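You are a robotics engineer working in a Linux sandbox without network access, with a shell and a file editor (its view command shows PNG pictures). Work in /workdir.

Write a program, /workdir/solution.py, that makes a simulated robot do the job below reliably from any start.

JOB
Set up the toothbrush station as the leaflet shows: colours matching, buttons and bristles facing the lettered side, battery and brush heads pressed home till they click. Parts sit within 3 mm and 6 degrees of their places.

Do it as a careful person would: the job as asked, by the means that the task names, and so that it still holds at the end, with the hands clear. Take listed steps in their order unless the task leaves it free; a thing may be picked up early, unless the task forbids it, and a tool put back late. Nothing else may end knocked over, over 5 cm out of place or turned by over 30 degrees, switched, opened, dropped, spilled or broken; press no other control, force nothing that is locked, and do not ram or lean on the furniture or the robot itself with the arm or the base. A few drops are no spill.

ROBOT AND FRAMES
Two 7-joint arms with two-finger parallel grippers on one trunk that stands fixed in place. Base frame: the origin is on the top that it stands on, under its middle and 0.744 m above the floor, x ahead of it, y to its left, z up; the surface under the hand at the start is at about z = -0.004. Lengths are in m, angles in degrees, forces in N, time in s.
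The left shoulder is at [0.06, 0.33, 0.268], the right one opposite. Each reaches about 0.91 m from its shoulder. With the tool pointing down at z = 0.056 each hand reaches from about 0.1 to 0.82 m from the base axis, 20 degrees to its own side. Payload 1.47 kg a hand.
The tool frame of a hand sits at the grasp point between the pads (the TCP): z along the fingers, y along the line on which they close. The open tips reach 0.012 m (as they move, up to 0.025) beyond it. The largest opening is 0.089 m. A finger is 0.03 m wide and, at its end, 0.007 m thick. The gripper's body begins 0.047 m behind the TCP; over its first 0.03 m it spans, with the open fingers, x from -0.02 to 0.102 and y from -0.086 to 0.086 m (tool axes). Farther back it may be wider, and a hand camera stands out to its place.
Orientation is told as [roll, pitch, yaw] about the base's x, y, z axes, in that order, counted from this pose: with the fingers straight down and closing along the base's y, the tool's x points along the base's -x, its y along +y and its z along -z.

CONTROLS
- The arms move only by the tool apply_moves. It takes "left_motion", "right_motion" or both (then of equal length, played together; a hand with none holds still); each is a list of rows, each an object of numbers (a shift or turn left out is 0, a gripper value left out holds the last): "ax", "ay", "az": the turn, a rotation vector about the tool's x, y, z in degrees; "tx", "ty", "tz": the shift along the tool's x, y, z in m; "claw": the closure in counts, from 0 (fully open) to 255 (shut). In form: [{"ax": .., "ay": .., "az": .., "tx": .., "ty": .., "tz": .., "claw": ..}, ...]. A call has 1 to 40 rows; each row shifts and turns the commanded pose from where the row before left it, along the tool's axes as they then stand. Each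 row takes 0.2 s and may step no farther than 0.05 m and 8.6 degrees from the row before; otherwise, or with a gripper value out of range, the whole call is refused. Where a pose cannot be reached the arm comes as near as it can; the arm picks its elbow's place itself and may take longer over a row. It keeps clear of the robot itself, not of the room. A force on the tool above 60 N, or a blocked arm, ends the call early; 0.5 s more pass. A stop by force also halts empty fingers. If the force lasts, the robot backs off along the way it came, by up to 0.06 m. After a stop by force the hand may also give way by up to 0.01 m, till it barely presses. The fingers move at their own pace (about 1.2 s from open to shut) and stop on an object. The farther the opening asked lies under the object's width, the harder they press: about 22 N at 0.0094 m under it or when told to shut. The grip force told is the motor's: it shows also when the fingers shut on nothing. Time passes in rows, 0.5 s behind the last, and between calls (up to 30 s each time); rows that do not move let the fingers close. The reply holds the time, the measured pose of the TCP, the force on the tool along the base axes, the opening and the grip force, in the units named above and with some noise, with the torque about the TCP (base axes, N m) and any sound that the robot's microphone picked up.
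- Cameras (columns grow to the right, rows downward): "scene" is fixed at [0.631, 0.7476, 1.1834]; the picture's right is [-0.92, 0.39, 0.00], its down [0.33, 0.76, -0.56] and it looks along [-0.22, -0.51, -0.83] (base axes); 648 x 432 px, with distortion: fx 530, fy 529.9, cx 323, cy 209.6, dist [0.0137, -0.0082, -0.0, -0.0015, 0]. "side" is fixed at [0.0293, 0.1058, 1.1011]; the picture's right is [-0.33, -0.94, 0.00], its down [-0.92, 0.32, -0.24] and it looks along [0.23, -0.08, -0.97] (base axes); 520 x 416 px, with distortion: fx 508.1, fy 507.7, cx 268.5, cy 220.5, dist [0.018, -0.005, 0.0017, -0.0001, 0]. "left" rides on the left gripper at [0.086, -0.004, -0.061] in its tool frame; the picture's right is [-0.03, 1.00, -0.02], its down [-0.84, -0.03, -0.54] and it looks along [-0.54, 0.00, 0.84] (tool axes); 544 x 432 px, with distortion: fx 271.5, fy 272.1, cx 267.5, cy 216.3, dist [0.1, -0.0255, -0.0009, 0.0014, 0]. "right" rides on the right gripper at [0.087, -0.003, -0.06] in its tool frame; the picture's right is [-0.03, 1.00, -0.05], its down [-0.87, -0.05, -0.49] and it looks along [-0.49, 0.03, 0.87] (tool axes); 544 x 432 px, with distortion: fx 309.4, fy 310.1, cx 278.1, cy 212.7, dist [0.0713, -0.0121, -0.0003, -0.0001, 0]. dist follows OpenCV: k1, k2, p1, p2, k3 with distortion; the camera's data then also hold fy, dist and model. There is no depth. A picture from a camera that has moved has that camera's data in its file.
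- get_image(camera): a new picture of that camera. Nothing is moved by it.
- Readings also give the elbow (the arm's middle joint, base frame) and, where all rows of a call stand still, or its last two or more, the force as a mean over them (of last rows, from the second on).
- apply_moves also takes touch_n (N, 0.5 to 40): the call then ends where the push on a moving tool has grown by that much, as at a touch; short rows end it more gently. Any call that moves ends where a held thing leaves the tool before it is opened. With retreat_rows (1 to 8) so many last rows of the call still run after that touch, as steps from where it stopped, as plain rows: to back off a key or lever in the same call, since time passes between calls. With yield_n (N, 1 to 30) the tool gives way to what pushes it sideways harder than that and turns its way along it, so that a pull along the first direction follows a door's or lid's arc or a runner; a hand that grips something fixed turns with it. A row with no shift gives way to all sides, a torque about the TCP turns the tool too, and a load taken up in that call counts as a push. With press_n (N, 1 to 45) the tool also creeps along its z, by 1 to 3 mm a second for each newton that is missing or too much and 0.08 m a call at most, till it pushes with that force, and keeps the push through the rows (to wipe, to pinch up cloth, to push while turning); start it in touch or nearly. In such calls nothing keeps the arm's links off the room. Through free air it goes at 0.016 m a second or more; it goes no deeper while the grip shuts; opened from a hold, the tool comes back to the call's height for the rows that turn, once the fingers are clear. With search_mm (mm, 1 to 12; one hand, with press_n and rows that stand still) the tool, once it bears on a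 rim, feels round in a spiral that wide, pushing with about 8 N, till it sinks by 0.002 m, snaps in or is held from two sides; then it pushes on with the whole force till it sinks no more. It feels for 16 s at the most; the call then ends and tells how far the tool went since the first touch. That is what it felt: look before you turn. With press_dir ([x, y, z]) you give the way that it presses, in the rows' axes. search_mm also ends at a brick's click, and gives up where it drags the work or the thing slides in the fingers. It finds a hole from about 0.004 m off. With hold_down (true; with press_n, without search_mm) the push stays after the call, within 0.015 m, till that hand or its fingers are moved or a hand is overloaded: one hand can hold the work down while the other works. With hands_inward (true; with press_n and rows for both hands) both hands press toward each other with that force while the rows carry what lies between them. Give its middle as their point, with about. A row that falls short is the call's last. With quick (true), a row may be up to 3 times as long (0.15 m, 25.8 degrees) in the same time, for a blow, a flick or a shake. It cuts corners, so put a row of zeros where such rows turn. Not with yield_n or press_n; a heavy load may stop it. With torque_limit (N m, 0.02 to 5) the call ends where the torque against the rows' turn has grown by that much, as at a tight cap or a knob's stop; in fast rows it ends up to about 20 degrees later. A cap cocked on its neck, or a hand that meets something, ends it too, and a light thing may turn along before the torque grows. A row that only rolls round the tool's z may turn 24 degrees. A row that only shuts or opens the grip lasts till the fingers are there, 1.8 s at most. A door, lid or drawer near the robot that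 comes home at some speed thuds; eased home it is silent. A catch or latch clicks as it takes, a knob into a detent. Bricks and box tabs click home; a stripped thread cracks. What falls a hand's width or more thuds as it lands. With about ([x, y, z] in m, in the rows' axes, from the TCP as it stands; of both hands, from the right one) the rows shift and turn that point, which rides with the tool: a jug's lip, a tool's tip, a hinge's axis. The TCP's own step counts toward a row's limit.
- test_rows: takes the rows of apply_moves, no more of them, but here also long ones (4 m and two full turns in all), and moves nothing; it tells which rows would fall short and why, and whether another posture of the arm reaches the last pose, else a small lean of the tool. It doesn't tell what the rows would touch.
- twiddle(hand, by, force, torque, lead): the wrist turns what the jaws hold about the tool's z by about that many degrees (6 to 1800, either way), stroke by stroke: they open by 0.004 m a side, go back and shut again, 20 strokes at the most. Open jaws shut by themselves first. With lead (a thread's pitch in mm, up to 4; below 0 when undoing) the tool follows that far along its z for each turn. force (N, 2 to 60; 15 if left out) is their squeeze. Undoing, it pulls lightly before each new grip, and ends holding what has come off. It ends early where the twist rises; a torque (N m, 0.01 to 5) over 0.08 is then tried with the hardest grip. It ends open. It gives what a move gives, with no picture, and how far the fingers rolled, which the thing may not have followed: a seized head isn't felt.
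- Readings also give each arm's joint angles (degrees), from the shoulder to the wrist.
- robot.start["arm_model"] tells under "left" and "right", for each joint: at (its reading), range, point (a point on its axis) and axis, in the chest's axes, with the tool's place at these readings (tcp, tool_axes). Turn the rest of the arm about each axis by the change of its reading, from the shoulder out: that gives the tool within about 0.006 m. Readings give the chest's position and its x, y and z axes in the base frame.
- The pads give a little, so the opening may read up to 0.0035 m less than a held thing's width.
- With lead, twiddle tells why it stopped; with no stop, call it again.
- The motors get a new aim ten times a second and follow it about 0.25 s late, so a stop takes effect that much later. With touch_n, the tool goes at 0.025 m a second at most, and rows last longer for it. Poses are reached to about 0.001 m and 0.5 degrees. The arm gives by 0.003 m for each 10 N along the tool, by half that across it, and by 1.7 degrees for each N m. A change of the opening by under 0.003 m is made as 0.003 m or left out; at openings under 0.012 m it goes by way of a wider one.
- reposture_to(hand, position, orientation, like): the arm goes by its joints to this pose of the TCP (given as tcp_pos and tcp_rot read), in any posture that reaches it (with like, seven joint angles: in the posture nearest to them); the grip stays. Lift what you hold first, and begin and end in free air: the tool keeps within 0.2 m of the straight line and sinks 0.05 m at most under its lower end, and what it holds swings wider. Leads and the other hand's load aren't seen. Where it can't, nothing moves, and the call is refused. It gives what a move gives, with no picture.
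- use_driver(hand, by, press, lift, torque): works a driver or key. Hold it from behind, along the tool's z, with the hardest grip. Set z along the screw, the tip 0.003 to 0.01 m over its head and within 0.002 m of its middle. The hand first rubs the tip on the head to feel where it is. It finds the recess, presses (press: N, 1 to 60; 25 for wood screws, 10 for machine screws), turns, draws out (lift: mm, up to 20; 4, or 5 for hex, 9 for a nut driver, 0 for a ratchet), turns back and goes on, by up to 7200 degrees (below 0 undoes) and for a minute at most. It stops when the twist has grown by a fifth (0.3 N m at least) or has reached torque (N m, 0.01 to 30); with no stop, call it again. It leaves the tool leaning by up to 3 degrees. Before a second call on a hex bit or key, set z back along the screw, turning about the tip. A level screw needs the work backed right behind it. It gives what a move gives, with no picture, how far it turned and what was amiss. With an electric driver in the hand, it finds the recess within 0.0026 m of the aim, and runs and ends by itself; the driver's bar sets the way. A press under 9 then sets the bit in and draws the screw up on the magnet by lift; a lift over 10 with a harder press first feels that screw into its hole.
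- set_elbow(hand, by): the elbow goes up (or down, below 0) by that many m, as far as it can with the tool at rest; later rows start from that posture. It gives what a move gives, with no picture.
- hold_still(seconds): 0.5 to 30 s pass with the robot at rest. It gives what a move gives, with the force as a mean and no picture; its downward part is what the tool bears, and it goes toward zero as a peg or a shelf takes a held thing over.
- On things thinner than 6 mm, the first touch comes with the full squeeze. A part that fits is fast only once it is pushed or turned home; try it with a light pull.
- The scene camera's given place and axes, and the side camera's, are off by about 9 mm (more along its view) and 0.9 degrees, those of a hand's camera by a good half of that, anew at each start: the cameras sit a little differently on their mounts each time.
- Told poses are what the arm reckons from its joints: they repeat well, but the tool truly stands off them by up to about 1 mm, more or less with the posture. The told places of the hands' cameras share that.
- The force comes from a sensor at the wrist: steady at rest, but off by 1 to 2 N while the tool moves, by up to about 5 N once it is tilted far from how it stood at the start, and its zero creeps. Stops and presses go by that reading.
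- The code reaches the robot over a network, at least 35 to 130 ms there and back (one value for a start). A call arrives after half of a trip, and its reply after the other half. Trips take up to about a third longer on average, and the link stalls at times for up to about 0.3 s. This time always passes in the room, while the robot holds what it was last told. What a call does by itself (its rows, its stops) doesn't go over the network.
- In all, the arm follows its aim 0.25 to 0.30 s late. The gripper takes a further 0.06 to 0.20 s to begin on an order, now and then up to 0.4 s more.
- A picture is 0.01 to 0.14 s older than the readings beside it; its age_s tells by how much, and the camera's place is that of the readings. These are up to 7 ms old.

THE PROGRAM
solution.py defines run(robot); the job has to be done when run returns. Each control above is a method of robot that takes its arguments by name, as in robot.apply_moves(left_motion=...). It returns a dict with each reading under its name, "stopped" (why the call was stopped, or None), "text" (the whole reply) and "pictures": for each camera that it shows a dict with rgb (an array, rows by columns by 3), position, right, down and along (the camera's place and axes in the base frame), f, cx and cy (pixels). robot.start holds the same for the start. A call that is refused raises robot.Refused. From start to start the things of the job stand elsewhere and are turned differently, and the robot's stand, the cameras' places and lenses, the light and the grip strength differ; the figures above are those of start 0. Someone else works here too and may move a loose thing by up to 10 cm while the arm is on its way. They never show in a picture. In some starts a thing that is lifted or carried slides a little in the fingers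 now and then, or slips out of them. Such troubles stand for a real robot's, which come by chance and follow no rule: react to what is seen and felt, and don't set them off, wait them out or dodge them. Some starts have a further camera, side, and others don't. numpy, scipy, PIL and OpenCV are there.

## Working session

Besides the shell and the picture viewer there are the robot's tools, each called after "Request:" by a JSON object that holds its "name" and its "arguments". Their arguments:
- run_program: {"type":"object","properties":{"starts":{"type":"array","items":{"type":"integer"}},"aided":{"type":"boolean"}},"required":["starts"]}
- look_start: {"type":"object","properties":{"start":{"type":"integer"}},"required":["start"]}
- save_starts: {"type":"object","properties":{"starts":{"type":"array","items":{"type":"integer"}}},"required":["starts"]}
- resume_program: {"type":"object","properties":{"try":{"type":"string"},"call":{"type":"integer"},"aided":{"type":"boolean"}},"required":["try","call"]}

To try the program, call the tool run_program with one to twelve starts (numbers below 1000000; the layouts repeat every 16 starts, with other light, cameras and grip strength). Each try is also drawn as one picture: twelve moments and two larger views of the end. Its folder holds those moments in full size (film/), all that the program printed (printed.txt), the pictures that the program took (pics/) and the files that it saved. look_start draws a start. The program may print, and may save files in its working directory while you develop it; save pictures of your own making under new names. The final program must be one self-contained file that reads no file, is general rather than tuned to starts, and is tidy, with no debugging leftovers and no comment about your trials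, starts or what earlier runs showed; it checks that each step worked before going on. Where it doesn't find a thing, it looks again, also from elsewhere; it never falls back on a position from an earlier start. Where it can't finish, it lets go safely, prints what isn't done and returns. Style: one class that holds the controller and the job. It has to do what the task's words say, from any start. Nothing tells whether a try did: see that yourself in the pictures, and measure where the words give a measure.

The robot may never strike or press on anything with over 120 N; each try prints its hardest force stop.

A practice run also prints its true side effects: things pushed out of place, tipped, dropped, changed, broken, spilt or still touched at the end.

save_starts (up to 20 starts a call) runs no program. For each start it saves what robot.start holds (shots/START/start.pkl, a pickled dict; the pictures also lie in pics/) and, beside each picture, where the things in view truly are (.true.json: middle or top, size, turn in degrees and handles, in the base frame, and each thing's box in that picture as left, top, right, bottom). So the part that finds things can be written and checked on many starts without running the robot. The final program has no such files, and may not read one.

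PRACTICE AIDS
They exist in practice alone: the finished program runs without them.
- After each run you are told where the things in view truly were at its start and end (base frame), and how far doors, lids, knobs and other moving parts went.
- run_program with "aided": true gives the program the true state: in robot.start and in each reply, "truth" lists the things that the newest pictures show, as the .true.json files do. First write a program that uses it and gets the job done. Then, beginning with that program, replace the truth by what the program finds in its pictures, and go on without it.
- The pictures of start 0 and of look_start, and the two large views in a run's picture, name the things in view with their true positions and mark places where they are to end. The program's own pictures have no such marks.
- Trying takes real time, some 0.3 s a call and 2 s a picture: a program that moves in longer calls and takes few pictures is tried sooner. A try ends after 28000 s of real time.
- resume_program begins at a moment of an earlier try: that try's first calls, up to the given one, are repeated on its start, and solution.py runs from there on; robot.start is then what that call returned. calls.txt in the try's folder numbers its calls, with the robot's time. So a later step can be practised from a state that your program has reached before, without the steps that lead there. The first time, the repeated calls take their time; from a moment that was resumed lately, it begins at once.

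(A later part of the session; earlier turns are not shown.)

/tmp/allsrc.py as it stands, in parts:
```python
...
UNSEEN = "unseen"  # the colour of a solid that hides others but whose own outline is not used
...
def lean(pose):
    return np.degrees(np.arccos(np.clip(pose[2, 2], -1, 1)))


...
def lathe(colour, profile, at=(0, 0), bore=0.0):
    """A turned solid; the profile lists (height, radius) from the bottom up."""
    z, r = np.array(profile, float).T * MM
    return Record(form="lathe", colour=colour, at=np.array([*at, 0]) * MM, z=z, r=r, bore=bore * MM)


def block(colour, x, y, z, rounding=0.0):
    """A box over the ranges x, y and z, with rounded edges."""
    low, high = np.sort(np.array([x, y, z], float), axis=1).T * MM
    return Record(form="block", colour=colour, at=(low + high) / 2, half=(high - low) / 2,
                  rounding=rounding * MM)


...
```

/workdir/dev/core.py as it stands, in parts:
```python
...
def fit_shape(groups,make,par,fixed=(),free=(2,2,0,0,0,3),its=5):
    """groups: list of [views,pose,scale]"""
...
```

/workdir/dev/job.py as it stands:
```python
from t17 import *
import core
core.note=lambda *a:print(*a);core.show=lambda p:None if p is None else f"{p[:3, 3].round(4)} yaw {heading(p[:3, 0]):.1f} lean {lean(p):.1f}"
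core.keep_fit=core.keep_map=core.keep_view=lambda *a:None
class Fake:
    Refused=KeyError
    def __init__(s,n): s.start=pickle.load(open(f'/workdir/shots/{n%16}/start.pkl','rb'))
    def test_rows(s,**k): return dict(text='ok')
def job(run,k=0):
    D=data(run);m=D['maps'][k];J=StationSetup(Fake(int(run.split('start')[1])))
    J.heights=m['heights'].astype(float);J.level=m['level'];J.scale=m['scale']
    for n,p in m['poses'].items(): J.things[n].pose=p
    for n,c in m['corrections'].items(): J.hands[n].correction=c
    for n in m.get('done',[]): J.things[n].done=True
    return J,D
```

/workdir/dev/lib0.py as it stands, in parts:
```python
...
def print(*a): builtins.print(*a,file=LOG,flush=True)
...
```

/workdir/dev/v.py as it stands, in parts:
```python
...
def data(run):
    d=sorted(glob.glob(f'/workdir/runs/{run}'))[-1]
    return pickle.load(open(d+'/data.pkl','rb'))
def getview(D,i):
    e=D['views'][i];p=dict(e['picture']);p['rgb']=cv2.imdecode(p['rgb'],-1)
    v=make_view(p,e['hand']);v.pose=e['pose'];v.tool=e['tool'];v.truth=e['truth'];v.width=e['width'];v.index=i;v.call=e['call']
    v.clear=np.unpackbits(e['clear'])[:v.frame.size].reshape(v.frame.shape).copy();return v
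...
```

View /workdir/viz/v.png

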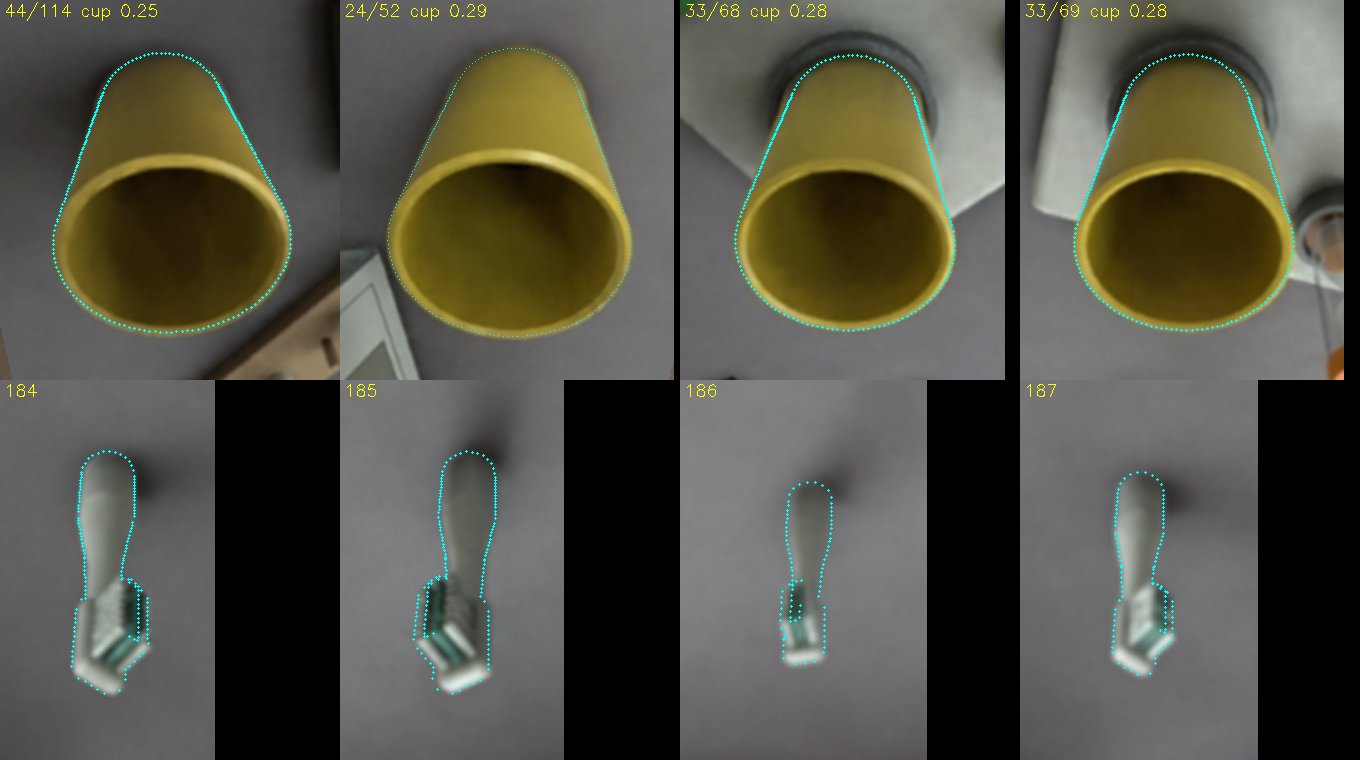

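```bash
cd /workdir && cat > dev/t20.py <<'E'
from job import *
LEV={}
H={'battery':11,'timer':40,'floss':23,'cup':37,'handle':81.2,'collar':3.9,'base':23,'head':50.3}
def true_level(D,s):
    z=[];seen=set()
    for v in D['views'][:14]:
        for x in v['truth']:
            for k,h in H.items():
                if k in x['name'] and k not in seen: seen.add(k);z.append(x['centre'][2]-h*s/1000)
    return np.mean(z),np.round((np.array(z)-np.mean(z))*1000,1)
def groups(kind,runs):
    G=[]
    for run in runs:
        D=data(run);F=D['fits']
        for k,f in enumerate(F):
            if f['name'].endswith(kind) and len(f['views'])==1 and f['pose'][2,3]<0.012 and lean(f['pose'])<5 and f['quality']>.2 and D['views'][f['views'][0]]['width']>0.018 and k+1<len(F) and F[k+1]['name']==f['name']:
                i=f['views'][0];G.append([[getview(D,j) for j in (i-2,i-1,i)],f['pose'],f['scale']])
    return G[:8]
if __name__=='__main__':
  runs=['010_start0','010_start1','010_start3','010_start8']
  for r in runs:
    D=data(r);m=D['maps'][1];print(r,m['level'],true_level(D,m['scale']))
  fr=(2,2,1,0,0,3)
  for c in ('yellow','any'):
    fit_shape(groups('cup',runs),lambda p:[lathe(c,[(0,p.r0),(p.h,p.r1)])],dict(r0=21.7,h=74,r1=27.9),free=(2,2,0,0,0,0))
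  fit_shape(groups('floss',runs),lambda p:[block('teal',(-p.x,p.x),(-p.y,p.y),(0,p.h),p.r)],dict(x=19.9,y=7.8,h=46,r=4.5),free=fr)
  fit_shape(groups('battery',runs),lambda p:[block('dark',(-p.x,p.x),(-p.y,p.y),(0,p.h),p.r)],dict(x=35,y=11,h=34,r=2),free=fr)
  fit_shape(groups('timer',runs),lambda p:[lathe("orange", [(0, p.r), (p.a, p.r)]),lathe(UNSEEN, [(p.a, 10), (p.b, 10)]),lathe("orange", [(p.b, p.r), (p.h, p.r)])],dict(r=11.2,a=8.5,b=72,h=80),free=fr)
E
time python dev/t20.py
```

```text
010_start0 -0.002502269753142867 (np.float64(-0.003396499692169391), array([-0.2,  0.1, -0.3, -0.2, -0.2,  0.6,  0.1,  0.1]))
010_start1 -0.002098806838703169 (np.float64(-0.0024217317395555), array([-0.2,  0.1, -0.2, -0.2, -0.2,  0.6,  0.1,  0.1]))
010_start3 -0.0037272607789269048 (np.float64(-0.003497045806519927), array([-0.4,  0. , -0.2, -0.4,  0.3,  0.2,  0.5,  0. ]))
010_start8 -0.0009500784079545146 (np.float64(-0.0007263746127187394), array([ 0.2, -0.8, -0.1,  0.2, -0.4,  0.5,  0.5, -0. ]))
{'r0': 22.72, 'h': 74.24, 'r1': 27.93} q 0.348
{'r0': 23.05, 'h': 74.33, 'r1': 27.96} q 0.858
{'x': 19.23, 'y': 7.54, 'h': 45.35, 'r': 3.34} q 0.695
{'x': 34.71, 'y': 10.64, 'h': 33.93, 'r': 1.61} q 0.825
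{'r': 11.27, 'a': 7.86, 'b': 70.66, 'h': 78.39} q 0.682
real	0m9.625s
user	0m9.404s
sys	0m1.051s
```

```bash
cd /workdir && ls src dev && wc -l src/*.py && cat src/a_geometry.py src/b_models.py
```

```text
dev:
build.py
cal.pkl
cor0.pkl
core.py
ed.py
hooks.py
job.py
l.sh
leaf.py
lib0.py
mosaic.py
s.sh
show.py
t1.py
t10.py
t11.py
t12.py
t13.py
t14.py
t15.py
t16.py
t17.py
t18.py
t19.py
t2.py
t20.py
t3.py
t4.py
t5.py
t6.py
t7.py
t8.py
t9.py
truth.py
v.py

src:
a_geometry.py
b_models.py
c_vision.py
d_search.py
e_arm.py
f_control.py
g_seeing.py
h_job.py
  274 src/a_geometry.py
   93 src/b_models.py
  222 src/c_vision.py
  129 src/d_search.py
  182 src/e_arm.py
  188 src/f_control.py
  187 src/g_seeing.py
  275 src/h_job.py
 1550 total
"""Sets up the toothbrush station in the leaflet's order.

Everything is located by fitting the outlines of simple solids to the pictures of the hand
cameras, whose mounts are first calibrated on the station base. Poses are 4 x 4 matrices in the
robot's base frame, in metres. A thing's own frame has its origin in the middle of its foot,
z up and its front (lettering, button, bristles) toward -y.
"""
import itertools
from types import SimpleNamespace as Record

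import cv2
import numpy as np
from scipy import ndimage
from scipy.spatial import cKDTree
from scipy.spatial.transform import Rotation

MM = 0.001
UP = np.array([0.0, 0.0, 1.0])
SIDES = {"left": 1, "right": -1}
UNSEEN = "unseen"  # the colour of a solid that hides others but whose own outline is not used


# ---------------------------------------------------------------- poses

def shift(x=0.0, y=0.0, z=0.0):
    pose = np.eye(4)
    pose[:3, 3] = x, y, z
    return pose


def turn(axis, degrees):
    i, j = {"x": (1, 2), "y": (2, 0), "z": (0, 1)}[axis]
    cos, sin = np.cos(np.radians(degrees)), np.sin(np.radians(degrees))
    pose = np.eye(4)
    pose[i, i], pose[i, j], pose[j, i], pose[j, j] = cos, -sin, sin, cos
    return pose


def twist(step):
    """The pose made of a shift step[:3] and a rotation vector step[3:6]."""
    pose = shift(*step[:3])
    pose[:3, :3] = Rotation.from_rotvec(step[3:6]).as_matrix()
    return pose


def untwist(pose):
    return np.r_[pose[:3, 3], Rotation.from_matrix(pose[:3, :3]).as_rotvec()]


def inverse(pose):
    return np.linalg.inv(pose)


def apply(pose, points):
    return np.asarray(points) @ pose[:3, :3].T + pose[:3, 3]


def placed(pose, position):
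    pose = pose.copy()
    pose[:3, 3] = position
    return pose


def raised(pose, height):
    return shift(z=height) @ pose


def apart(first, second):
    """The distance and the angle (degrees) between two poses."""
    step = untwist(inverse(first) @ second)
    return np.linalg.norm(step[:3]), np.degrees(np.linalg.norm(step[3:]))


def stepped(poses, length, angle):
    """The poses after the first, with more put in between so that no step is too long."""
    result = []
    for first, second in zip(poses, poses[1:]):
        count = int(max(np.divide(apart(first, second), (length, angle)))) + 1
        step = untwist(inverse(first) @ second) / count
        result += [first @ twist(step * (i + 1)) for i in range(count)]
    return result


def wrap(degrees):
    return (degrees + 180.0) % 360.0 - 180.0


def heading(vector):
    return np.degrees(np.arctan2(vector[1], vector[0]))


def lean(pose):
    return np.degrees(np.arccos(np.clip(pose[2, 2], -1, 1)))


def tipping(vector):
    """The shortest turn that makes a vector point up."""
    return twist(np.r_[0, 0, 0, unit(np.cross(vector, UP)) * np.arccos(np.clip(vector[2], -1, 1))])


def squared(pose):
    """A pose's rotation, with its steepest axis made plumb."""
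    axis = np.abs(pose[2, :3]).argmax()
    return tipping(pose[:3, axis] * np.sign(pose[2, axis])) @ placed(pose, (0, 0, 0))


def unit(vectors):
    return vectors / np.maximum(np.linalg.norm(vectors, axis=-1, keepdims=True), 1e-12)


def altered(record, **changes):
    return Record(**{**vars(record), **changes})


def tool_pose(position, yaw, pitch=0.0):
    """Fingers down, the camera looking toward yaw; a positive pitch raises the camera."""
    return shift(*position) @ turn("z", yaw) @ turn("y", pitch + 180)


# ---------------------------------------------------------------- solids (given in mm)

def lathe(colour, profile, at=(0, 0), bore=0.0):
    """A turned solid; the profile lists (height, radius) from the bottom up."""
    z, r = np.array(profile, float).T * MM
    return Record(form="lathe", colour=colour, at=np.array([*at, 0]) * MM, z=z, r=r, bore=bore * MM)


def block(colour, x, y, z, rounding=0.0):
    """A box over the ranges x, y and z, with rounded edges."""
    low, high = np.sort(np.array([x, y, z], float), axis=1).T * MM
    return Record(form="block", colour=colour, at=(low + high) / 2, half=(high - low) / 2,
                  rounding=rounding * MM)


def panel(colour, radius, half_angle, z):
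    """A patch on the front of a cylinder, left out of the cylinder's colour."""
    return Record(form="panel", colour=colour, at=np.zeros(3), r=radius * MM,
                  angle=np.radians(half_angle), z=np.array(z) * MM)


def pocket(at, half_x, half_y, wall, z):
    """Four walls round a rectangular opening."""
    x, y = at
    long = (x - half_x - wall, x + half_x + wall)
    short = (y - half_y, y + half_y)
    return ([block("grey", long, (y + s * half_y, y + s * (half_y + wall)), z) for s in (-1, 1)]
            + [block("grey", (x + s * half_x, x + s * (half_x + wall)), short, z) for s in (-1, 1)])


def distance(solid, points):
    """How far points lie outside a solid (below zero inside)."""
    p = points - solid.at
    if solid.form == "block":
        q = np.abs(p) - solid.half + solid.rounding
        x, y, z = q[..., 0], q[..., 1], q[..., 2]
        outside = np.sqrt(np.maximum(x, 0) ** 2 + np.maximum(y, 0) ** 2 + np.maximum(z, 0) ** 2)
        return outside + np.minimum(np.maximum(np.maximum(x, y), z), 0) - solid.rounding
    if solid.form == "panel":
        return np.ones(p.shape[:-1])
    rho, z = np.hypot(p[..., 0], p[..., 1]), p[..., 2]
    radial = rho - np.interp(z, solid.z, solid.r)
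    if solid.bore:
        radial = np.maximum(radial, solid.bore - rho)
    return np.maximum(radial, np.maximum(solid.z[0] - z, z - solid.z[-1]))


def fractions(length, spacing):
    count = max(1, int(round(length / spacing)))
    return (np.arange(count) + 0.5) / count


def around(angles, radius, z):
    angles, radius, z = np.broadcast_arrays(angles, radius, z)
    return np.stack([radius * np.cos(angles), radius * np.sin(angles), z], -1)


def grazing(points, first, second, eye):
    """The points of an edge between two faces where only one is seen, and the outward normals."""
    a = np.sum(first * (eye - points), -1, keepdims=True)
    b = np.sum(second * (eye - points), -1, keepdims=True)
    keep = (a * b < 0)[:, 0]
    return points[keep], unit(np.abs(b) * first + np.abs(a) * second)[keep]


def lathe_contours(solid, eye, spacing):
    corners = np.array([(solid.bore, solid.z[0]), *zip(solid.r, solid.z), (solid.bore, solid.z[-1])])
    sides = np.roll(corners, -1, 0) - corners
    normals = unit(np.stack([sides[:, 1], -sides[:, 0]], 1))
    reach, bearing = np.hypot(eye[0], eye[1]), np.arctan2(eye[1], eye[0])
    for i, (r, z) in enumerate(corners):
        if r == 0:
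            continue
        angles = 2 * np.pi * fractions(2 * np.pi * r, spacing)
        yield grazing(around(angles, r, z), around(angles, *normals[i - 1]),
                      around(angles, *normals[i]), eye)
        out, up = normals[i]
        level = out * r - up * (eye[2] - z)
        if abs(level) < abs(out) * reach:
            along = corners[i] + np.outer(fractions(np.hypot(*sides[i]), spacing), sides[i])
            for sign in (-1, 1):
                angles = np.full(len(along), bearing + sign * np.arccos(level / (out * reach)))
                yield around(angles, *along.T), around(angles, out, up)


def block_contours(solid, eye, spacing):
    half, axes = solid.half - solid.rounding, np.eye(3)
    for k, a, b in itertools.product(range(3), (-1, 1), (-1, 1)):
        first, second = a * axes[k - 1], b * axes[k - 2]
        along = np.outer(2 * fractions(2 * half[k], spacing) - 1, axes[k])
        edge = (along + first + second) * half
        points, normals = grazing(edge, first, second, eye)
        yield points + solid.rounding * normals, normals
        if solid.colour == "dark" and min(unit(eye - edge[0]) @ np.c_[first, second]) > 0.25:
            normals = np.tile(unit(np.cross(axes[k], eye - edge[0])), (len(edge), 1))
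            yield edge + solid.rounding * unit(first + second), normals


def panel_contours(solid, eye, spacing):
    height = solid.z[1] - solid.z[0]
    z = solid.z[0] + height * fractions(height, spacing)
    for sign in (-1, 1):
        angles = np.full(len(z), sign * solid.angle - np.pi / 2)
        points = around(angles, solid.r, z)
        seen = np.sum(around(angles, 1, 0) * unit((eye - points) * [1, 1, 0]), 1) > 0.4
        yield points[seen], sign * unit(np.cross(eye - points, UP))[seen]
    angles = solid.angle * (2 * fractions(2 * solid.angle * solid.r, spacing) - 1) - np.pi / 2
    for sign, z in zip((-1, 1), solid.z):
        points = around(angles, solid.r, z)
        seen = np.sum(around(angles, 1, 0) * unit(eye - points), 1) > 0.3
        normals = sign * unit(np.cross(around(angles + np.pi / 2, 1, 0), eye - points))
        yield points[seen], normals[seen]


CONTOURS = {"lathe": lathe_contours, "block": block_contours, "panel": panel_contours}


def outline(solids, eye, spacing):
    """Points, outward normals and colours of the borders that show from the eye."""
    pieces = [(p + s.at, n, np.full(len(p), i)) for i, s in enumerate(solids)
              if s.colour != UNSEEN and not hasattr(s, "backdrop")
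              for p, n in CONTOURS[s.form](s, eye - s.at, spacing)]
    points, normals, owners = (np.concatenate(column) for column in zip(*pieces))
    colours = np.array([s.colour for s in solids])[owners]
    is_panel = np.array([s.form == "panel" for s in solids])[owners]
    steps = np.r_[0.5, 1.5:15:1.5, 15:48:3] * MM
    start = (points + 0.7 * MM * normals)[:, None]
    ray = unit(eye - points)[:, None] * steps[:, None]
    keep = np.ones(len(points), bool)
    for index, solid in enumerate(solids):
        near = keep & (distance(solid, points) < steps[-1]) & ((owners != index) | (solid.form == "lathe"))
        keep[near] = distance(solid, start[near] + ray[near]).min(1, initial=1) > 0
        alike = near & keep & (colours == solid.colour) & ~is_panel
        keep[alike] = distance(solid, start[alike] - ray[alike]).min(1, initial=1) > 0
    return points[keep], normals[keep], colours[keep]


def skin(solids, spacing):
    """Points spread over the faces of solids."""
    clouds = []
    for solid in solids:
        if solid.form == "block":
            axes = [np.linspace(-1, 1, int(2 * h / spacing) + 2) for h in solid.half]
            grid = np.stack(np.meshgrid(*axes), -1).reshape(-1, 3)
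            clouds.append(solid.at + solid.half * grid[np.abs(grid).max(1) == 1])
        elif solid.form == "lathe":
            heights = np.linspace(solid.z[0], solid.z[-1], int(np.ptp(solid.z) / spacing) + 2)
            rings = [(np.interp(z, solid.z, solid.r), z) for z in heights]
            rings += [(r, solid.z[-1]) for r in np.arange(solid.bore, solid.r[-1], spacing)]
            for r, z in rings:
                angles = 2 * np.pi * fractions(2 * np.pi * r + 4 * spacing, spacing)
                clouds.append(solid.at + around(angles, r, z))
    return np.concatenate(clouds)


# ---------------------------------------------------------------- the kit (nominal size, mm)

# Hue, its tolerance and the usual saturation of the kit's colours.
HUES = {"pink": (338, 14, 0.4), "blue": (216, 15, 0.45), "green": (122, 24, 0.45),
        "teal": (177, 15, 0.45), "yellow": (46, 11, 0.7), "orange": (29, 9, 0.6)}
# Mixtures of red, green and blue in which small marks stand out from what is round them.
TINTS = {"stripe": (-0.07, 0.05, 0.02), "lamps": (-0.09, 0.18, -0.09), "print": (0.05, 0, 0)}
SOCKETS = {"blue": (-110, -25), "pink": (-50, -25), "green": (10, -25)}
DECK = 22
SHOULDER, NECK = 134, 143  # heights on a handle at which its collar and its head sit
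BASE = [block("light", (-149.6, 149.6), (-69.8, 69.8), (0, DECK), 7),
        *(lathe(colour, [(DECK, 18.2), (45, 18.2)], at, 14.4) for colour, at in SOCKETS.items()),
        *pocket((-80, 43.9), 36.5, 12.2, 2.4, (DECK, 32)), *pocket((45, 43.9), 21.4, 9.3, 2.4, (DECK, 30)),
        lathe("grey", [(DECK, 15.5), (31.5, 15.5)], (115, 42), 12.8),
        lathe("grey", [(DECK, 28), (27.8, 28)], (90, -22), 25.3)]
ALL_ROUND = tuple(range(0, 360, 15))
SQUARE = (0, 90, 180, 270)
# Ways to rest: how a part is tipped, and the height of what it is on.
STANDING, ON_RACK = (np.eye(4), 0), (np.eye(4), 10 * MM)
LYING, ON_SIDE = (turn("x", -90), 0), (turn("y", 90), 0)


def part(name, solids, beacon, seat, entry, holds, **traits):
    """Describes a part.

    beacon: the colour by which it is spotted, and its y and z. seat: its place on its carrier.
    entry: how far it goes in. holds: heights for the fingertips, the best first.
    spins: the sides from which it can be taken. twins: the turns that leave it the same.
    mark: a colour, points and their normal, for a shape that looks the same upside down.
    """
    usual = dict(carrier="base", spins=ALL_ROUND, twins=ALL_ROUND, mark=None, clicks=False,
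                 rests=[STANDING, LYING], least=0.8)
    return Record(name=name, solids=solids, colour=beacon[0], beacon=np.array([0, *beacon[1:]]) * MM,
                  seat=np.array(seat) * MM, entry=entry * MM,
                  holds=np.array(holds) * MM, skin=skin(solids, 4 * MM), pose=None, done=False,
                  **{**usual, **traits})


def patch(x, y, z):
    return skin([block(UNSEEN, x, y, z)], 1.5 * MM)


def make_parts():
    """The parts in the leaflet's order."""
    parts = [
        part("battery", [block("dark", (-35, 35), (-11, 11), (0, 34), 2)], ("black", 0, 17),
             (-80, 44, DECK), 10, [16], spins=SQUARE, twins=(0, 180), clicks=True, least=1.0,
             rests=[LYING, STANDING, ON_SIDE],
             mark=("lamps", patch((-16, 16), (-3, 3), (34, 34)), (0, 0, 1))),
        part("timer", [lathe("orange", [(0, 11.2), (8.5, 11.2)]),
                       lathe(UNSEEN, [(8.5, 10), (72, 10)]),
                       lathe("orange", [(72, 11.2), (80, 11.2)])], ("orange", 0, 77),
             (115, 42, DECK), 10, [56], mark=("orange", patch((0, 0), (0, 0), (15, 19)), (0, -1, 0))),
        part("floss", [block("teal", (-19.9, 19.9), (-7.8, 7.8), (0, 46), 4.5)], ("teal", 0, 28),
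             (45, 44, DECK), 8, [22], spins=SQUARE, twins=(0, 180),
             mark=("print", patch((-12, 12), (-8, -8), (27, 30)), (0, -1, 0))),
        part("cup", [lathe("yellow", [(0, 21.7), (74, 27.9)])], ("yellow", 0, 50),
             (90, -22, DECK), 6, [54])]
    for colour, at in SOCKETS.items():
        solids = [lathe(colour, [(0, 13.3), (105, 13.25), (118, 12.6), (128, 11.2), (SHOULDER, 9.5)]),
                  panel(colour, 13.6, 42.3, (24, 112)),
                  lathe("any", [(SHOULDER, 5.3), (NECK, 5.3)]),
                  lathe("any", [(NECK, 2.3), (161, 2.3), (162.4, 1.2)])]
        parts.append(part(f"{colour} handle", solids, (colour, 0, 120), (*at, DECK), 23, [106, 112],
                          twins=(0,), mark=("white", patch((-5, 5), (-13, -13), (95, 100)), (0, -1, 0))))
    for colour in SOCKETS:
        parts.append(part(f"{colour} collar", [lathe(colour, [(0, 9.3), (7.8, 9.3)], bore=6.1)],
                          (colour, 0, 5), (0, 0, SHOULDER), 28, [2], carrier=f"{colour} handle"))
    for colour in SOCKETS:
        solids = [lathe("any", [(0, 6.8), (20, 6.8), (38, 4.4), (58, 3.4)]),
                  block("any", (-5.4, 5.4), (-2.5, 2.5), (58, 81), 1.5),
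                  block("any", (-4.3, 4.3), (-10.5, -2.5), (60, 78), 1),
                  block("stripe", (-1.2, 1.2), (-10.8, -10.4), (60, 78))]
        parts.append(part(f"{colour} handle's head", solids, ("stripe", -7, 76), (0, 0, NECK),
                          19, [57, 71], carrier=f"{colour} handle", spins=(0, 180), twins=(0,),
                          clicks=True, least=0.95,
                          rests=[ON_RACK, STANDING, LYING, ON_SIDE, (turn("y", -90), 0)]))
    return parts


TRUNK = [lathe(UNSEEN, [(0, 50), (48, 50), (52, 36), (100, 36), (104, 22), (800, 22)], (-4, 0)),
         block(UNSEEN, (-110, 68), (-28, 28), (78, 102)),
         *(lathe(UNSEEN, [(0, 64), (10, 64), (14, 54), (150, 46), (200, 50), (220, 62), (320, 62)],
                 (60, 330 * side)) for side in (-1, 1))]


def resting(thing, rotation, scale, spot):
    """The pose of a thing that is turned so and rests with its middle over a spot."""
    points = apply(rotation, thing.skin * scale)
    middle = (points.min(0) + points.max(0)) / 2
    return shift(*spot) @ shift(-middle[0], -middle[1], -points[:, 2].min()) @ rotation
```

```bash
cd /workdir && cat src/c_vision.py src/d_search.py
```

```text
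# ---------------------------------------------------------------- pictures

def camera_pose(picture):
    pose = shift(*picture["position"])
    axes = np.array([picture["right"], picture["down"], picture["along"]], float).T
    pose[:3, :3] = Rotation.from_matrix(axes).as_matrix()
    return pose


def make_view(picture, hand):
    """A picture freed of lens distortion and colour cast, with its camera."""
    rgb = np.asarray(picture["rgb"], np.float32)
    lens = np.array([[picture["f"], 0, picture["cx"]],
                     [0, picture.get("fy", picture["f"]), picture["cy"]], [0, 0, 1]], float)
    maps = cv2.initUndistortRectifyMap(lens, np.array(picture.get("dist", np.zeros(5)), float),
                                       None, lens, rgb.shape[1::-1], cv2.CV_32FC1)
    image = cv2.GaussianBlur(cv2.remap(rgb, *maps, cv2.INTER_CUBIC), (0, 0), 0.6).clip(0, 255)
    frame = cv2.remap(np.ones(rgb.shape[:2], np.uint8), *maps, cv2.INTER_NEAREST)
    frame = cv2.erode(frame, np.ones((7, 7), np.uint8), borderValue=0)
    pixels = cv2.blur(rgb, (5, 5))[::5, ::5].reshape(-1, 3) + 1
    greys = pixels[(pixels.min(1) > 0.6 * pixels.max(1)) & (pixels.max(1) > 40)]
    if len(greys) > 100:
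        image /= np.median(greys / greys.mean(1, keepdims=True), axis=0)
    told = camera_pose(picture)
    return Record(hand=hand, image=image, lens=lens, told=told, pose=told, frame=frame,
                  clear=frame, maps={})


def project(view, points):
    """Pixels and depths of points of the base frame."""
    q = (points - view.pose[:3, 3]) @ view.pose[:3, :3] @ view.lens.T
    return q[..., :2] / np.maximum(q[..., 2:], 1e-3), q[..., 2]


def sample(image, pixels):
    pixels = np.atleast_3d(pixels.T).T.astype(np.float32)
    return cv2.remap(image, pixels[..., 0], pixels[..., 1], cv2.INTER_LINEAR)


def blank(view, mask, points, margin):
    """Clears in a mask what the hull of some points covers."""
    pixels, depths = project(view, points)
    pixels = pixels[depths > 0.01]
    if len(pixels) > 2:
        hull = cv2.convexHull(np.round(pixels).astype(np.int32))
        cv2.fillConvexPoly(mask, hull, 0)
        cv2.polylines(mask, [hull], True, 0, 2 * margin + 1)


def ramp(values, low, high):
    return np.clip((values - low) / (high - low), 0, 1)


def colour_map(view, colour):
    """How much each pixel is of a colour; for "light" and "dark" only differences count."""
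    if colour not in view.maps:
        view.maps[colour] = colour_amounts(view, colour).astype(np.float32)
    return view.maps[colour]


def colour_amounts(view, colour):
    if colour in TINTS:
        tint = view.image @ np.float32(TINTS[colour])
        return ramp(tint - cv2.GaussianBlur(tint, (0, 0), 6).clip(0), 0.25, 1)
    hue, saturation, value = cv2.split(cv2.cvtColor(view.image, cv2.COLOR_RGB2HSV))
    saturation *= value / (value + 8)
    if colour in HUES:
        middle, width, vivid = HUES[colour]
        return ramp(np.abs(wrap(hue - middle)), width + 8, width) * ramp(saturation, vivid / 2, vivid)
    if colour == "white":
        return ramp(saturation, 0.34, 0.2)
    if colour == "black":
        darker = cv2.morphologyEx(colour_map(view, "dark"), cv2.MORPH_TOPHAT, np.ones((75, 75)))
        return (ramp(darker, 0.3, 1.3) * colour_map(view, "white") + colour_map(view, "dim")) / 2
    if colour in ("table", "dim"):
        return plain_grey(view)[colour == "dim"]
    if colour == "light":
        return 4 * np.log(view.image[..., 1:].mean(2) + 10)
    return -4 * np.log(value + 10)


def plain_grey(view):
    """The table, which is large, smooth and colourless, and the other greys that are no lighter."""
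    shade = cv2.GaussianBlur(colour_map(view, "dark"), (0, 0), 0.9)
    edges = cv2.morphologyEx(shade, cv2.MORPH_GRADIENT, np.ones((3, 3)))
    grey = (colour_map(view, "white") > 0.5) & (view.clear > 0)
    smooth = ndimage.binary_erosion(grey & (edges < max(0.25, 3 * np.median(edges))), iterations=2)
    labels, _ = ndimage.label(smooth)
    sizes = np.bincount(labels.ravel(), smooth.ravel())
    shades = np.bincount(labels.ravel(), (shade * smooth).ravel()) / np.maximum(sizes, 1)
    usual = shades[sizes.argmax()]
    table = ((sizes > 0.04 * smooth.size) & (shades > usual - 1.2))[labels]
    table = ndimage.binary_dilation(table, iterations=4)
    return table, ndimage.binary_opening(grey & ~table & (shade > usual - 0.3), iterations=3)


# ---------------------------------------------------------------- fitting outlines

def border_profiles(view, solids, pose, scale, reach):
    """Looks for colour borders across a thing's expected outline, up to reach (m) to each side."""
    eye = apply(inverse(pose), view.pose[:3, 3]) / scale
    pixel = np.linalg.norm(eye) / view.lens[0, 0]
    points, normals, colours = outline(solids, eye, max(1.2 * MM, 2.5 * pixel))
    points, normals = apply(pose, points * scale), normals @ pose[:3, :3].T
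    pixels, depths = project(view, points)
    seen = (depths > 0.02) & (sample(view.clear, pixels)[0] > 0) if len(points) else depths > 0
    if seen.sum() < 6:
        return None
    share = seen.mean()
    points, normals, colours, pixels, depths = (
        a[seen] for a in (points, normals, colours, pixels, depths))
    across = normals @ view.pose[:3, :2]
    gain = view.lens[0, 0] / depths / np.linalg.norm(across, axis=1)
    half = int(np.clip(2 * reach * np.median(gain), 6, 60)) + 4
    lines = pixels[:, None] + unit(across)[:, None] * (np.arange(-half, half + 1) / 2)[:, None]
    rgb = sample(view.image, lines)
    step = np.linalg.norm(rgb[:, :-6] - rgb[:, 6:], axis=2)
    contrast = step / (0.3 * (rgb[:, 3:-3].mean(2) + 10))
    for colour in set(colours) - {"any"}:
        amount = sample(colour_map(view, colour), lines[colours == colour])
        fall = 1.3 * (amount[:, :-6] - amount[:, 6:])
        contrast[colours == colour] = np.abs(fall) if colour == "dark" else fall
    contrast = (contrast.clip(0, 1) * sample(view.clear, lines)[:, 3:-3])[:, 1:-1]
    slope = np.linalg.norm(rgb[:, 4:-2] - rgb[:, 2:-4], axis=2) + 1e-6
    before, here, after = slope[:, :-2], slope[:, 1:-1], slope[:, 2:]
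    peak = (here >= before) & (here > after)
    strength = peak * contrast * (here / ndimage.maximum_filter1d(here, 7, axis=1)) ** 2
    fine = peak * (before - after) / np.minimum(before - 2 * here + after, -1e-6) / 2
    offsets = (np.arange(4 - half, half - 3) + fine) / 2
    return Record(view=view, points=points, pull=normals * gain[:, None], contrast=contrast,
                  strength=strength, offsets=offsets, share=share)


def motion_rows(profile, pivot):
    """How each outline point moves across its border (pixels) with a shift and a turn."""
    return np.hstack([profile.pull, np.cross(profile.points - pivot, profile.pull)])


def nearest_borders(profile, expected, window):
    weights = profile.strength * np.exp(-0.5 * ((profile.offsets - expected[:, None]) / window) ** 2)
    best = np.arange(len(weights)), weights.argmax(1)
    return profile.offsets[best], weights[best]


def best_guess(profiles, rows, spread):
    """The best of many trial steps, judged by the contrast along the outline."""
    random = np.random.default_rng(0)
    best = np.zeros(len(spread))
    for width in (1.0, 0.3):
        trials = best + width * spread * random.normal(size=(400, len(spread)))
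        trials[0] = best
        score = 0.0
        for profile, row in zip(profiles, rows):
            table = np.pad(profile.contrast, ((0, 0), (1, 1)))
            index = np.rint(2 * row @ trials.T).astype(int) + table.shape[1] // 2
            score = score + np.take_along_axis(table, index.clip(0, table.shape[1] - 1), 1).sum(0)
        doubt = np.sum((trials / np.maximum(spread, 1e-9)) ** 2, 1)
        best = trials[np.argmax(score * (1 - 0.004 * doubt))]
    return best


def settle(profiles, rows, spread, step, drift, windows):
    """Least squares onto the nearest borders; drift is how far the fit has left its prior."""
    stiffness = 3.0 / np.maximum(spread, 1e-9) ** 2
    matrix = np.vstack(rows)
    for window in windows:
        found = [nearest_borders(p, row @ step, window) for p, row in zip(profiles, rows)]
        offsets, weights = (np.concatenate(column) for column in zip(*found))
        weighted = matrix.T * weights / window ** 2
        step = np.linalg.solve(weighted @ matrix + np.diag(stiffness),
                               weighted @ offsets - stiffness * drift)
    return step


def fit_pose(views, solids, pose, scale, spread, pivot=(0, 0, 0), rounds=3):
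    """Fits a thing's pose to views. Spread is the doubt along and about the base axes, in mm and
    degrees. The result's quality is the part of the outline that lies on a border."""
    spread = np.r_[np.array(spread[:3]) * MM, np.radians(spread[3:])]
    drift = np.zeros(6)
    for index in range(rounds):
        reach = 2.5 * (spread[:3].max() + 0.02 * spread[3:].max()) if index == 0 else 2 * MM
        profiles = [p for p in (border_profiles(v, solids, pose, scale, reach) for v in views) if p]
        if not profiles:
            return Record(pose=pose, quality=0.0, share=0.0)
        centre = apply(pose, pivot)
        rows = [motion_rows(p, centre) for p in profiles]
        step = best_guess(profiles, rows, spread) if index == 0 else np.zeros(6)
        step = settle(profiles, rows, spread, step, drift, (2.0, 1.4, 1.0, 0.8, 0.8))
        drift += step
        pose = shift(*centre) @ twist(step) @ shift(*-centre) @ pose
    weights = np.concatenate([nearest_borders(p, r @ step, 1.0)[1] for p, r in zip(profiles, rows)])
    return Record(pose=pose, quality=weights.mean(), share=sum(p.share for p in profiles))


def calibrate(views, pose, scale, corrections, reaches):
    """Fits the station base's pose and size together with the errors of both camera mounts."""
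    mount = [5 * MM, 5 * MM, 12 * MM] + [np.radians(0.6)] * 3
    spread = np.array([0.01, 0.01, 0.01, 0, 0, 0.05, 0.04] + mount + mount)
    drift = np.zeros(len(spread))
    corrections = dict(corrections)
    for reach in reaches:
        windows = np.maximum(reach * np.array([0.55, 0.45, 0.35, 0.27]), 1.5)
        for view in views:
            view.pose = view.told @ corrections[view.hand]
        profiles = [p for p in (border_profiles(v, BASE, pose, scale, reach * MM) for v in views) if p]
        rows = []
        for profile in profiles:
            camera = profile.view.pose
            own = -motion_rows(profile, camera[:3, 3]) @ np.kron(np.eye(2), camera[:3, :3])
            growth = np.sum(profile.pull * (profile.points - pose[:3, 3]), 1, keepdims=True)
            rows.append(np.hstack([motion_rows(profile, pose[:3, 3]), growth]
                                  + [own * (profile.view.hand == hand) for hand in SIDES]))
        step = settle(profiles, rows, spread, np.zeros(len(spread)), drift, windows)
        drift += step
        pose = placed(twist(step) @ pose, pose[:3, 3] + step[:3])
        scale *= 1 + step[6]
        for hand, own in zip(SIDES, (step[7:13], step[13:])):
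            corrections[hand] = corrections[hand] @ twist(own)
    weights = np.concatenate([nearest_borders(p, r @ step, 1.5)[1] for p, r in zip(profiles, rows)])
    return Record(pose=pose, scale=scale, corrections=corrections, quality=weights.mean())


# ---------------------------------------------------------------- finding things

CELL = 0.0025
CORNER = np.array([0.0, -0.7])
GROUND = CORNER + CELL * np.stack(np.meshgrid(np.arange(340), np.arange(560)), -1)


def sweep(views, colour, z):
    """A colour's amount in each view over the ground grid on the level z, and where it is seen."""
    grid = np.array([[CELL, 0, CORNER[0]], [0, CELL, CORNER[1]], [0, 0, z], [0, 0, 1]])
    size, flags = GROUND.shape[1::-1], cv2.INTER_LINEAR | cv2.WARP_INVERSE_MAP
    for view in views:
        warp = view.lens @ inverse(view.pose)[:3] @ grid
        ahead = GROUND @ view.pose[:2, 2] + (z * UP - view.pose[:3, 3]) @ view.pose[:3, 2] > 0.03
        seen = (cv2.warpPerspective(view.clear, warp, size, flags=flags) * ahead).astype(np.float32)
        yield cv2.warpPerspective(colour_map(view, colour), warp, size, flags=flags) * seen, seen


def footprint(points, margin):
    """The cells of the ground grid that lie within a margin of points."""
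    cells = np.rint((points[:, :2] - CORNER) / CELL).astype(int)
    cells = cells[((cells >= 0) & (cells < GROUND.shape[1::-1])).all(1)]
    mask = np.zeros(GROUND.shape[:2], bool)
    mask[cells[:, 1], cells[:, 0]] = True
    return gaps(mask) <= margin


def gaps(mask):
    """For each cell of the ground grid, the distance to the nearest cell of a mask."""
    return cv2.distanceTransform((~mask).astype(np.uint8), cv2.DIST_L2, 5) * CELL


def spots(views, colour, size, region, z, count):
    """The places where the views agree best on a blob of this colour and size, with their votes."""
    total, weight = 0.0, 0.7
    for amount, seen in sweep(views, colour, z):
        inner, outer = (cv2.blur(amount, (width, width)) / (cv2.blur(seen, (width, width)) + 1e-3)
                        for width in (int(0.8 * size / CELL) | 1, int(3 * size / CELL) | 1))
        total, weight = total + np.sqrt(np.clip(inner - outer, 0, 1)) * seen, weight + seen
    votes = cv2.GaussianBlur(total / weight, (0, 0), 0.2 * size / CELL)
    peaks = (votes == ndimage.maximum_filter(votes, 9)) & (votes > 0.12) & region
    return sorted(zip(GROUND[peaks], votes[peaks]), key=lambda spot: -spot[1])[:count]


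def in_sight(view, points):
    pixels, depths = project(view, points)
    return (depths > 0.02) & (sample(view.clear, pixels)[0] > 0)


def best_views(views, point, count):
    """The nearest views that show a point."""
    showing = [view for view in views if in_sight(view, point[None])[0]]
    return sorted(showing, key=lambda view: np.linalg.norm(view.pose[:3, 3] - point))[:count]


def mark_evidence(views, thing, pose, scale):
    """Above zero where a thing's mark shows at this pose, below zero where it is missed."""
    if thing.mark is None:
        return 0.0
    colour, points, normal = thing.mark
    total = 0.0
    for view, spin in itertools.product(views, {0, 180} & set(thing.twins)):
        face = pose @ turn("z", spin)
        places = apply(face, points * scale)
        facing = unit(view.pose[:3, 3] - places[0]) @ face[:3, :3] @ normal
        if facing > 0.2 and in_sight(view, places).all():
            amounts = sample(colour_map(view, colour), project(view, places)[0])
            total += facing * (np.percentile(amounts, 92 if colour in TINTS else 40) - 0.25)
    return total / max(len(views), 1)


def right_way_up(views, thing, pose, scale):
    """Of a pose and its upside-down twin, the one at which the thing's mark shows."""
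    if thing.mark is None or len(thing.twins) == 1 or (lean(pose) < 45 and not thing.mark[2][2]):
        return pose
    twin = pose @ shift(z=thing.skin[:, 2].max() * scale) @ turn("x", 180)
    return max(pose, twin, key=lambda trial: mark_evidence(views, thing, trial, scale))


def sightings(views, thing, scale, region, level, rotation):
    """Fits of a thing that rests, tipped so and turned any way, on a level within a region."""
    rest = resting(thing, rotation, scale, (0, 0, level))
    pivot = thing.beacon * scale
    beacon = apply(rest, pivot)
    size = 7 * MM if thing.colour in TINTS else np.ptp(thing.skin[:, :2], axis=0).mean() * scale
    yaws = range(0, 360 // (len(thing.twins) if lean(rotation) < 1 else 1), 30)
    spread = np.array([2 + 100 * size, 2 + 100 * size, 0, 0, 0, 12 * (len(yaws) > 1)])
    fits = []
    for spot, vote in spots(views, thing.colour, size, region, beacon[2], 4 if thing.colour in HUES else 9):
        near = best_views(views, np.r_[spot, beacon[2]], 5)
        trials = [fit_pose(near[:3], thing.solids,
                           shift(*spot) @ turn("z", yaw) @ shift(*-beacon[:2]) @ rest,
                           scale, spread, pivot, rounds=1) for yaw in yaws]
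        best = max(trials, key=lambda fit: fit.quality + mark_evidence(near, thing, fit.pose, scale))
        fit = fit_pose(near, thing.solids, best.pose, scale, spread / 2, pivot)
        fits.append(altered(fit, pose=right_way_up(views, thing, fit.pose, scale), vote=vote))
    return fits


def find_base(views):
    """A rough pose of the station base, from its row of coloured sockets."""
    best, least = None, 0.03
    for (first, _), (middle, _), (last, _) in itertools.product(
            *(spots(views, colour, 0.04, True, 0.035, 8) for colour in SOCKETS)):
        error = (np.linalg.norm(middle - (first + last) / 2)
                 + abs(np.linalg.norm(last - first) - 0.115))
        if error < least:
            least = error
            best = (shift(*(first + middle + last) / 3) @ turn("z", heading(last - first))
                    @ shift(*-np.array(SOCKETS["pink"]) * MM))
    return best


def clutter(views, level, known):
    """Heights that are enough for all else on the table, outside the known cells.

    What is narrow is taken to be flat, what is bulky to be tall, and paper to lean back.
    """
    table, dim, white = (amount / (seen + 0.3) for amount, seen in (
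        np.sum(list(sweep(views, colour, level)), axis=0) for colour in ("table", "dim", "white")))
    labels, _ = ndimage.label((table + 0.45 * dim > 0.22) | known)
    covered = labels != np.bincount(labels[labels > 0]).argmax()
    covered &= ~known
    bulky = covered & (gaps(gaps(~covered) > 0.04) < 0.065)
    paper = cv2.blur(white * bulky, (15, 15)) > 0.6 * cv2.blur(bulky * 1.0, (15, 15))
    tall = np.where(paper, np.minimum(0.03 + 2.5 * gaps(~bulky), 0.29), 0.29)
    return np.where(bulky, tall, 0.012 * covered)
```

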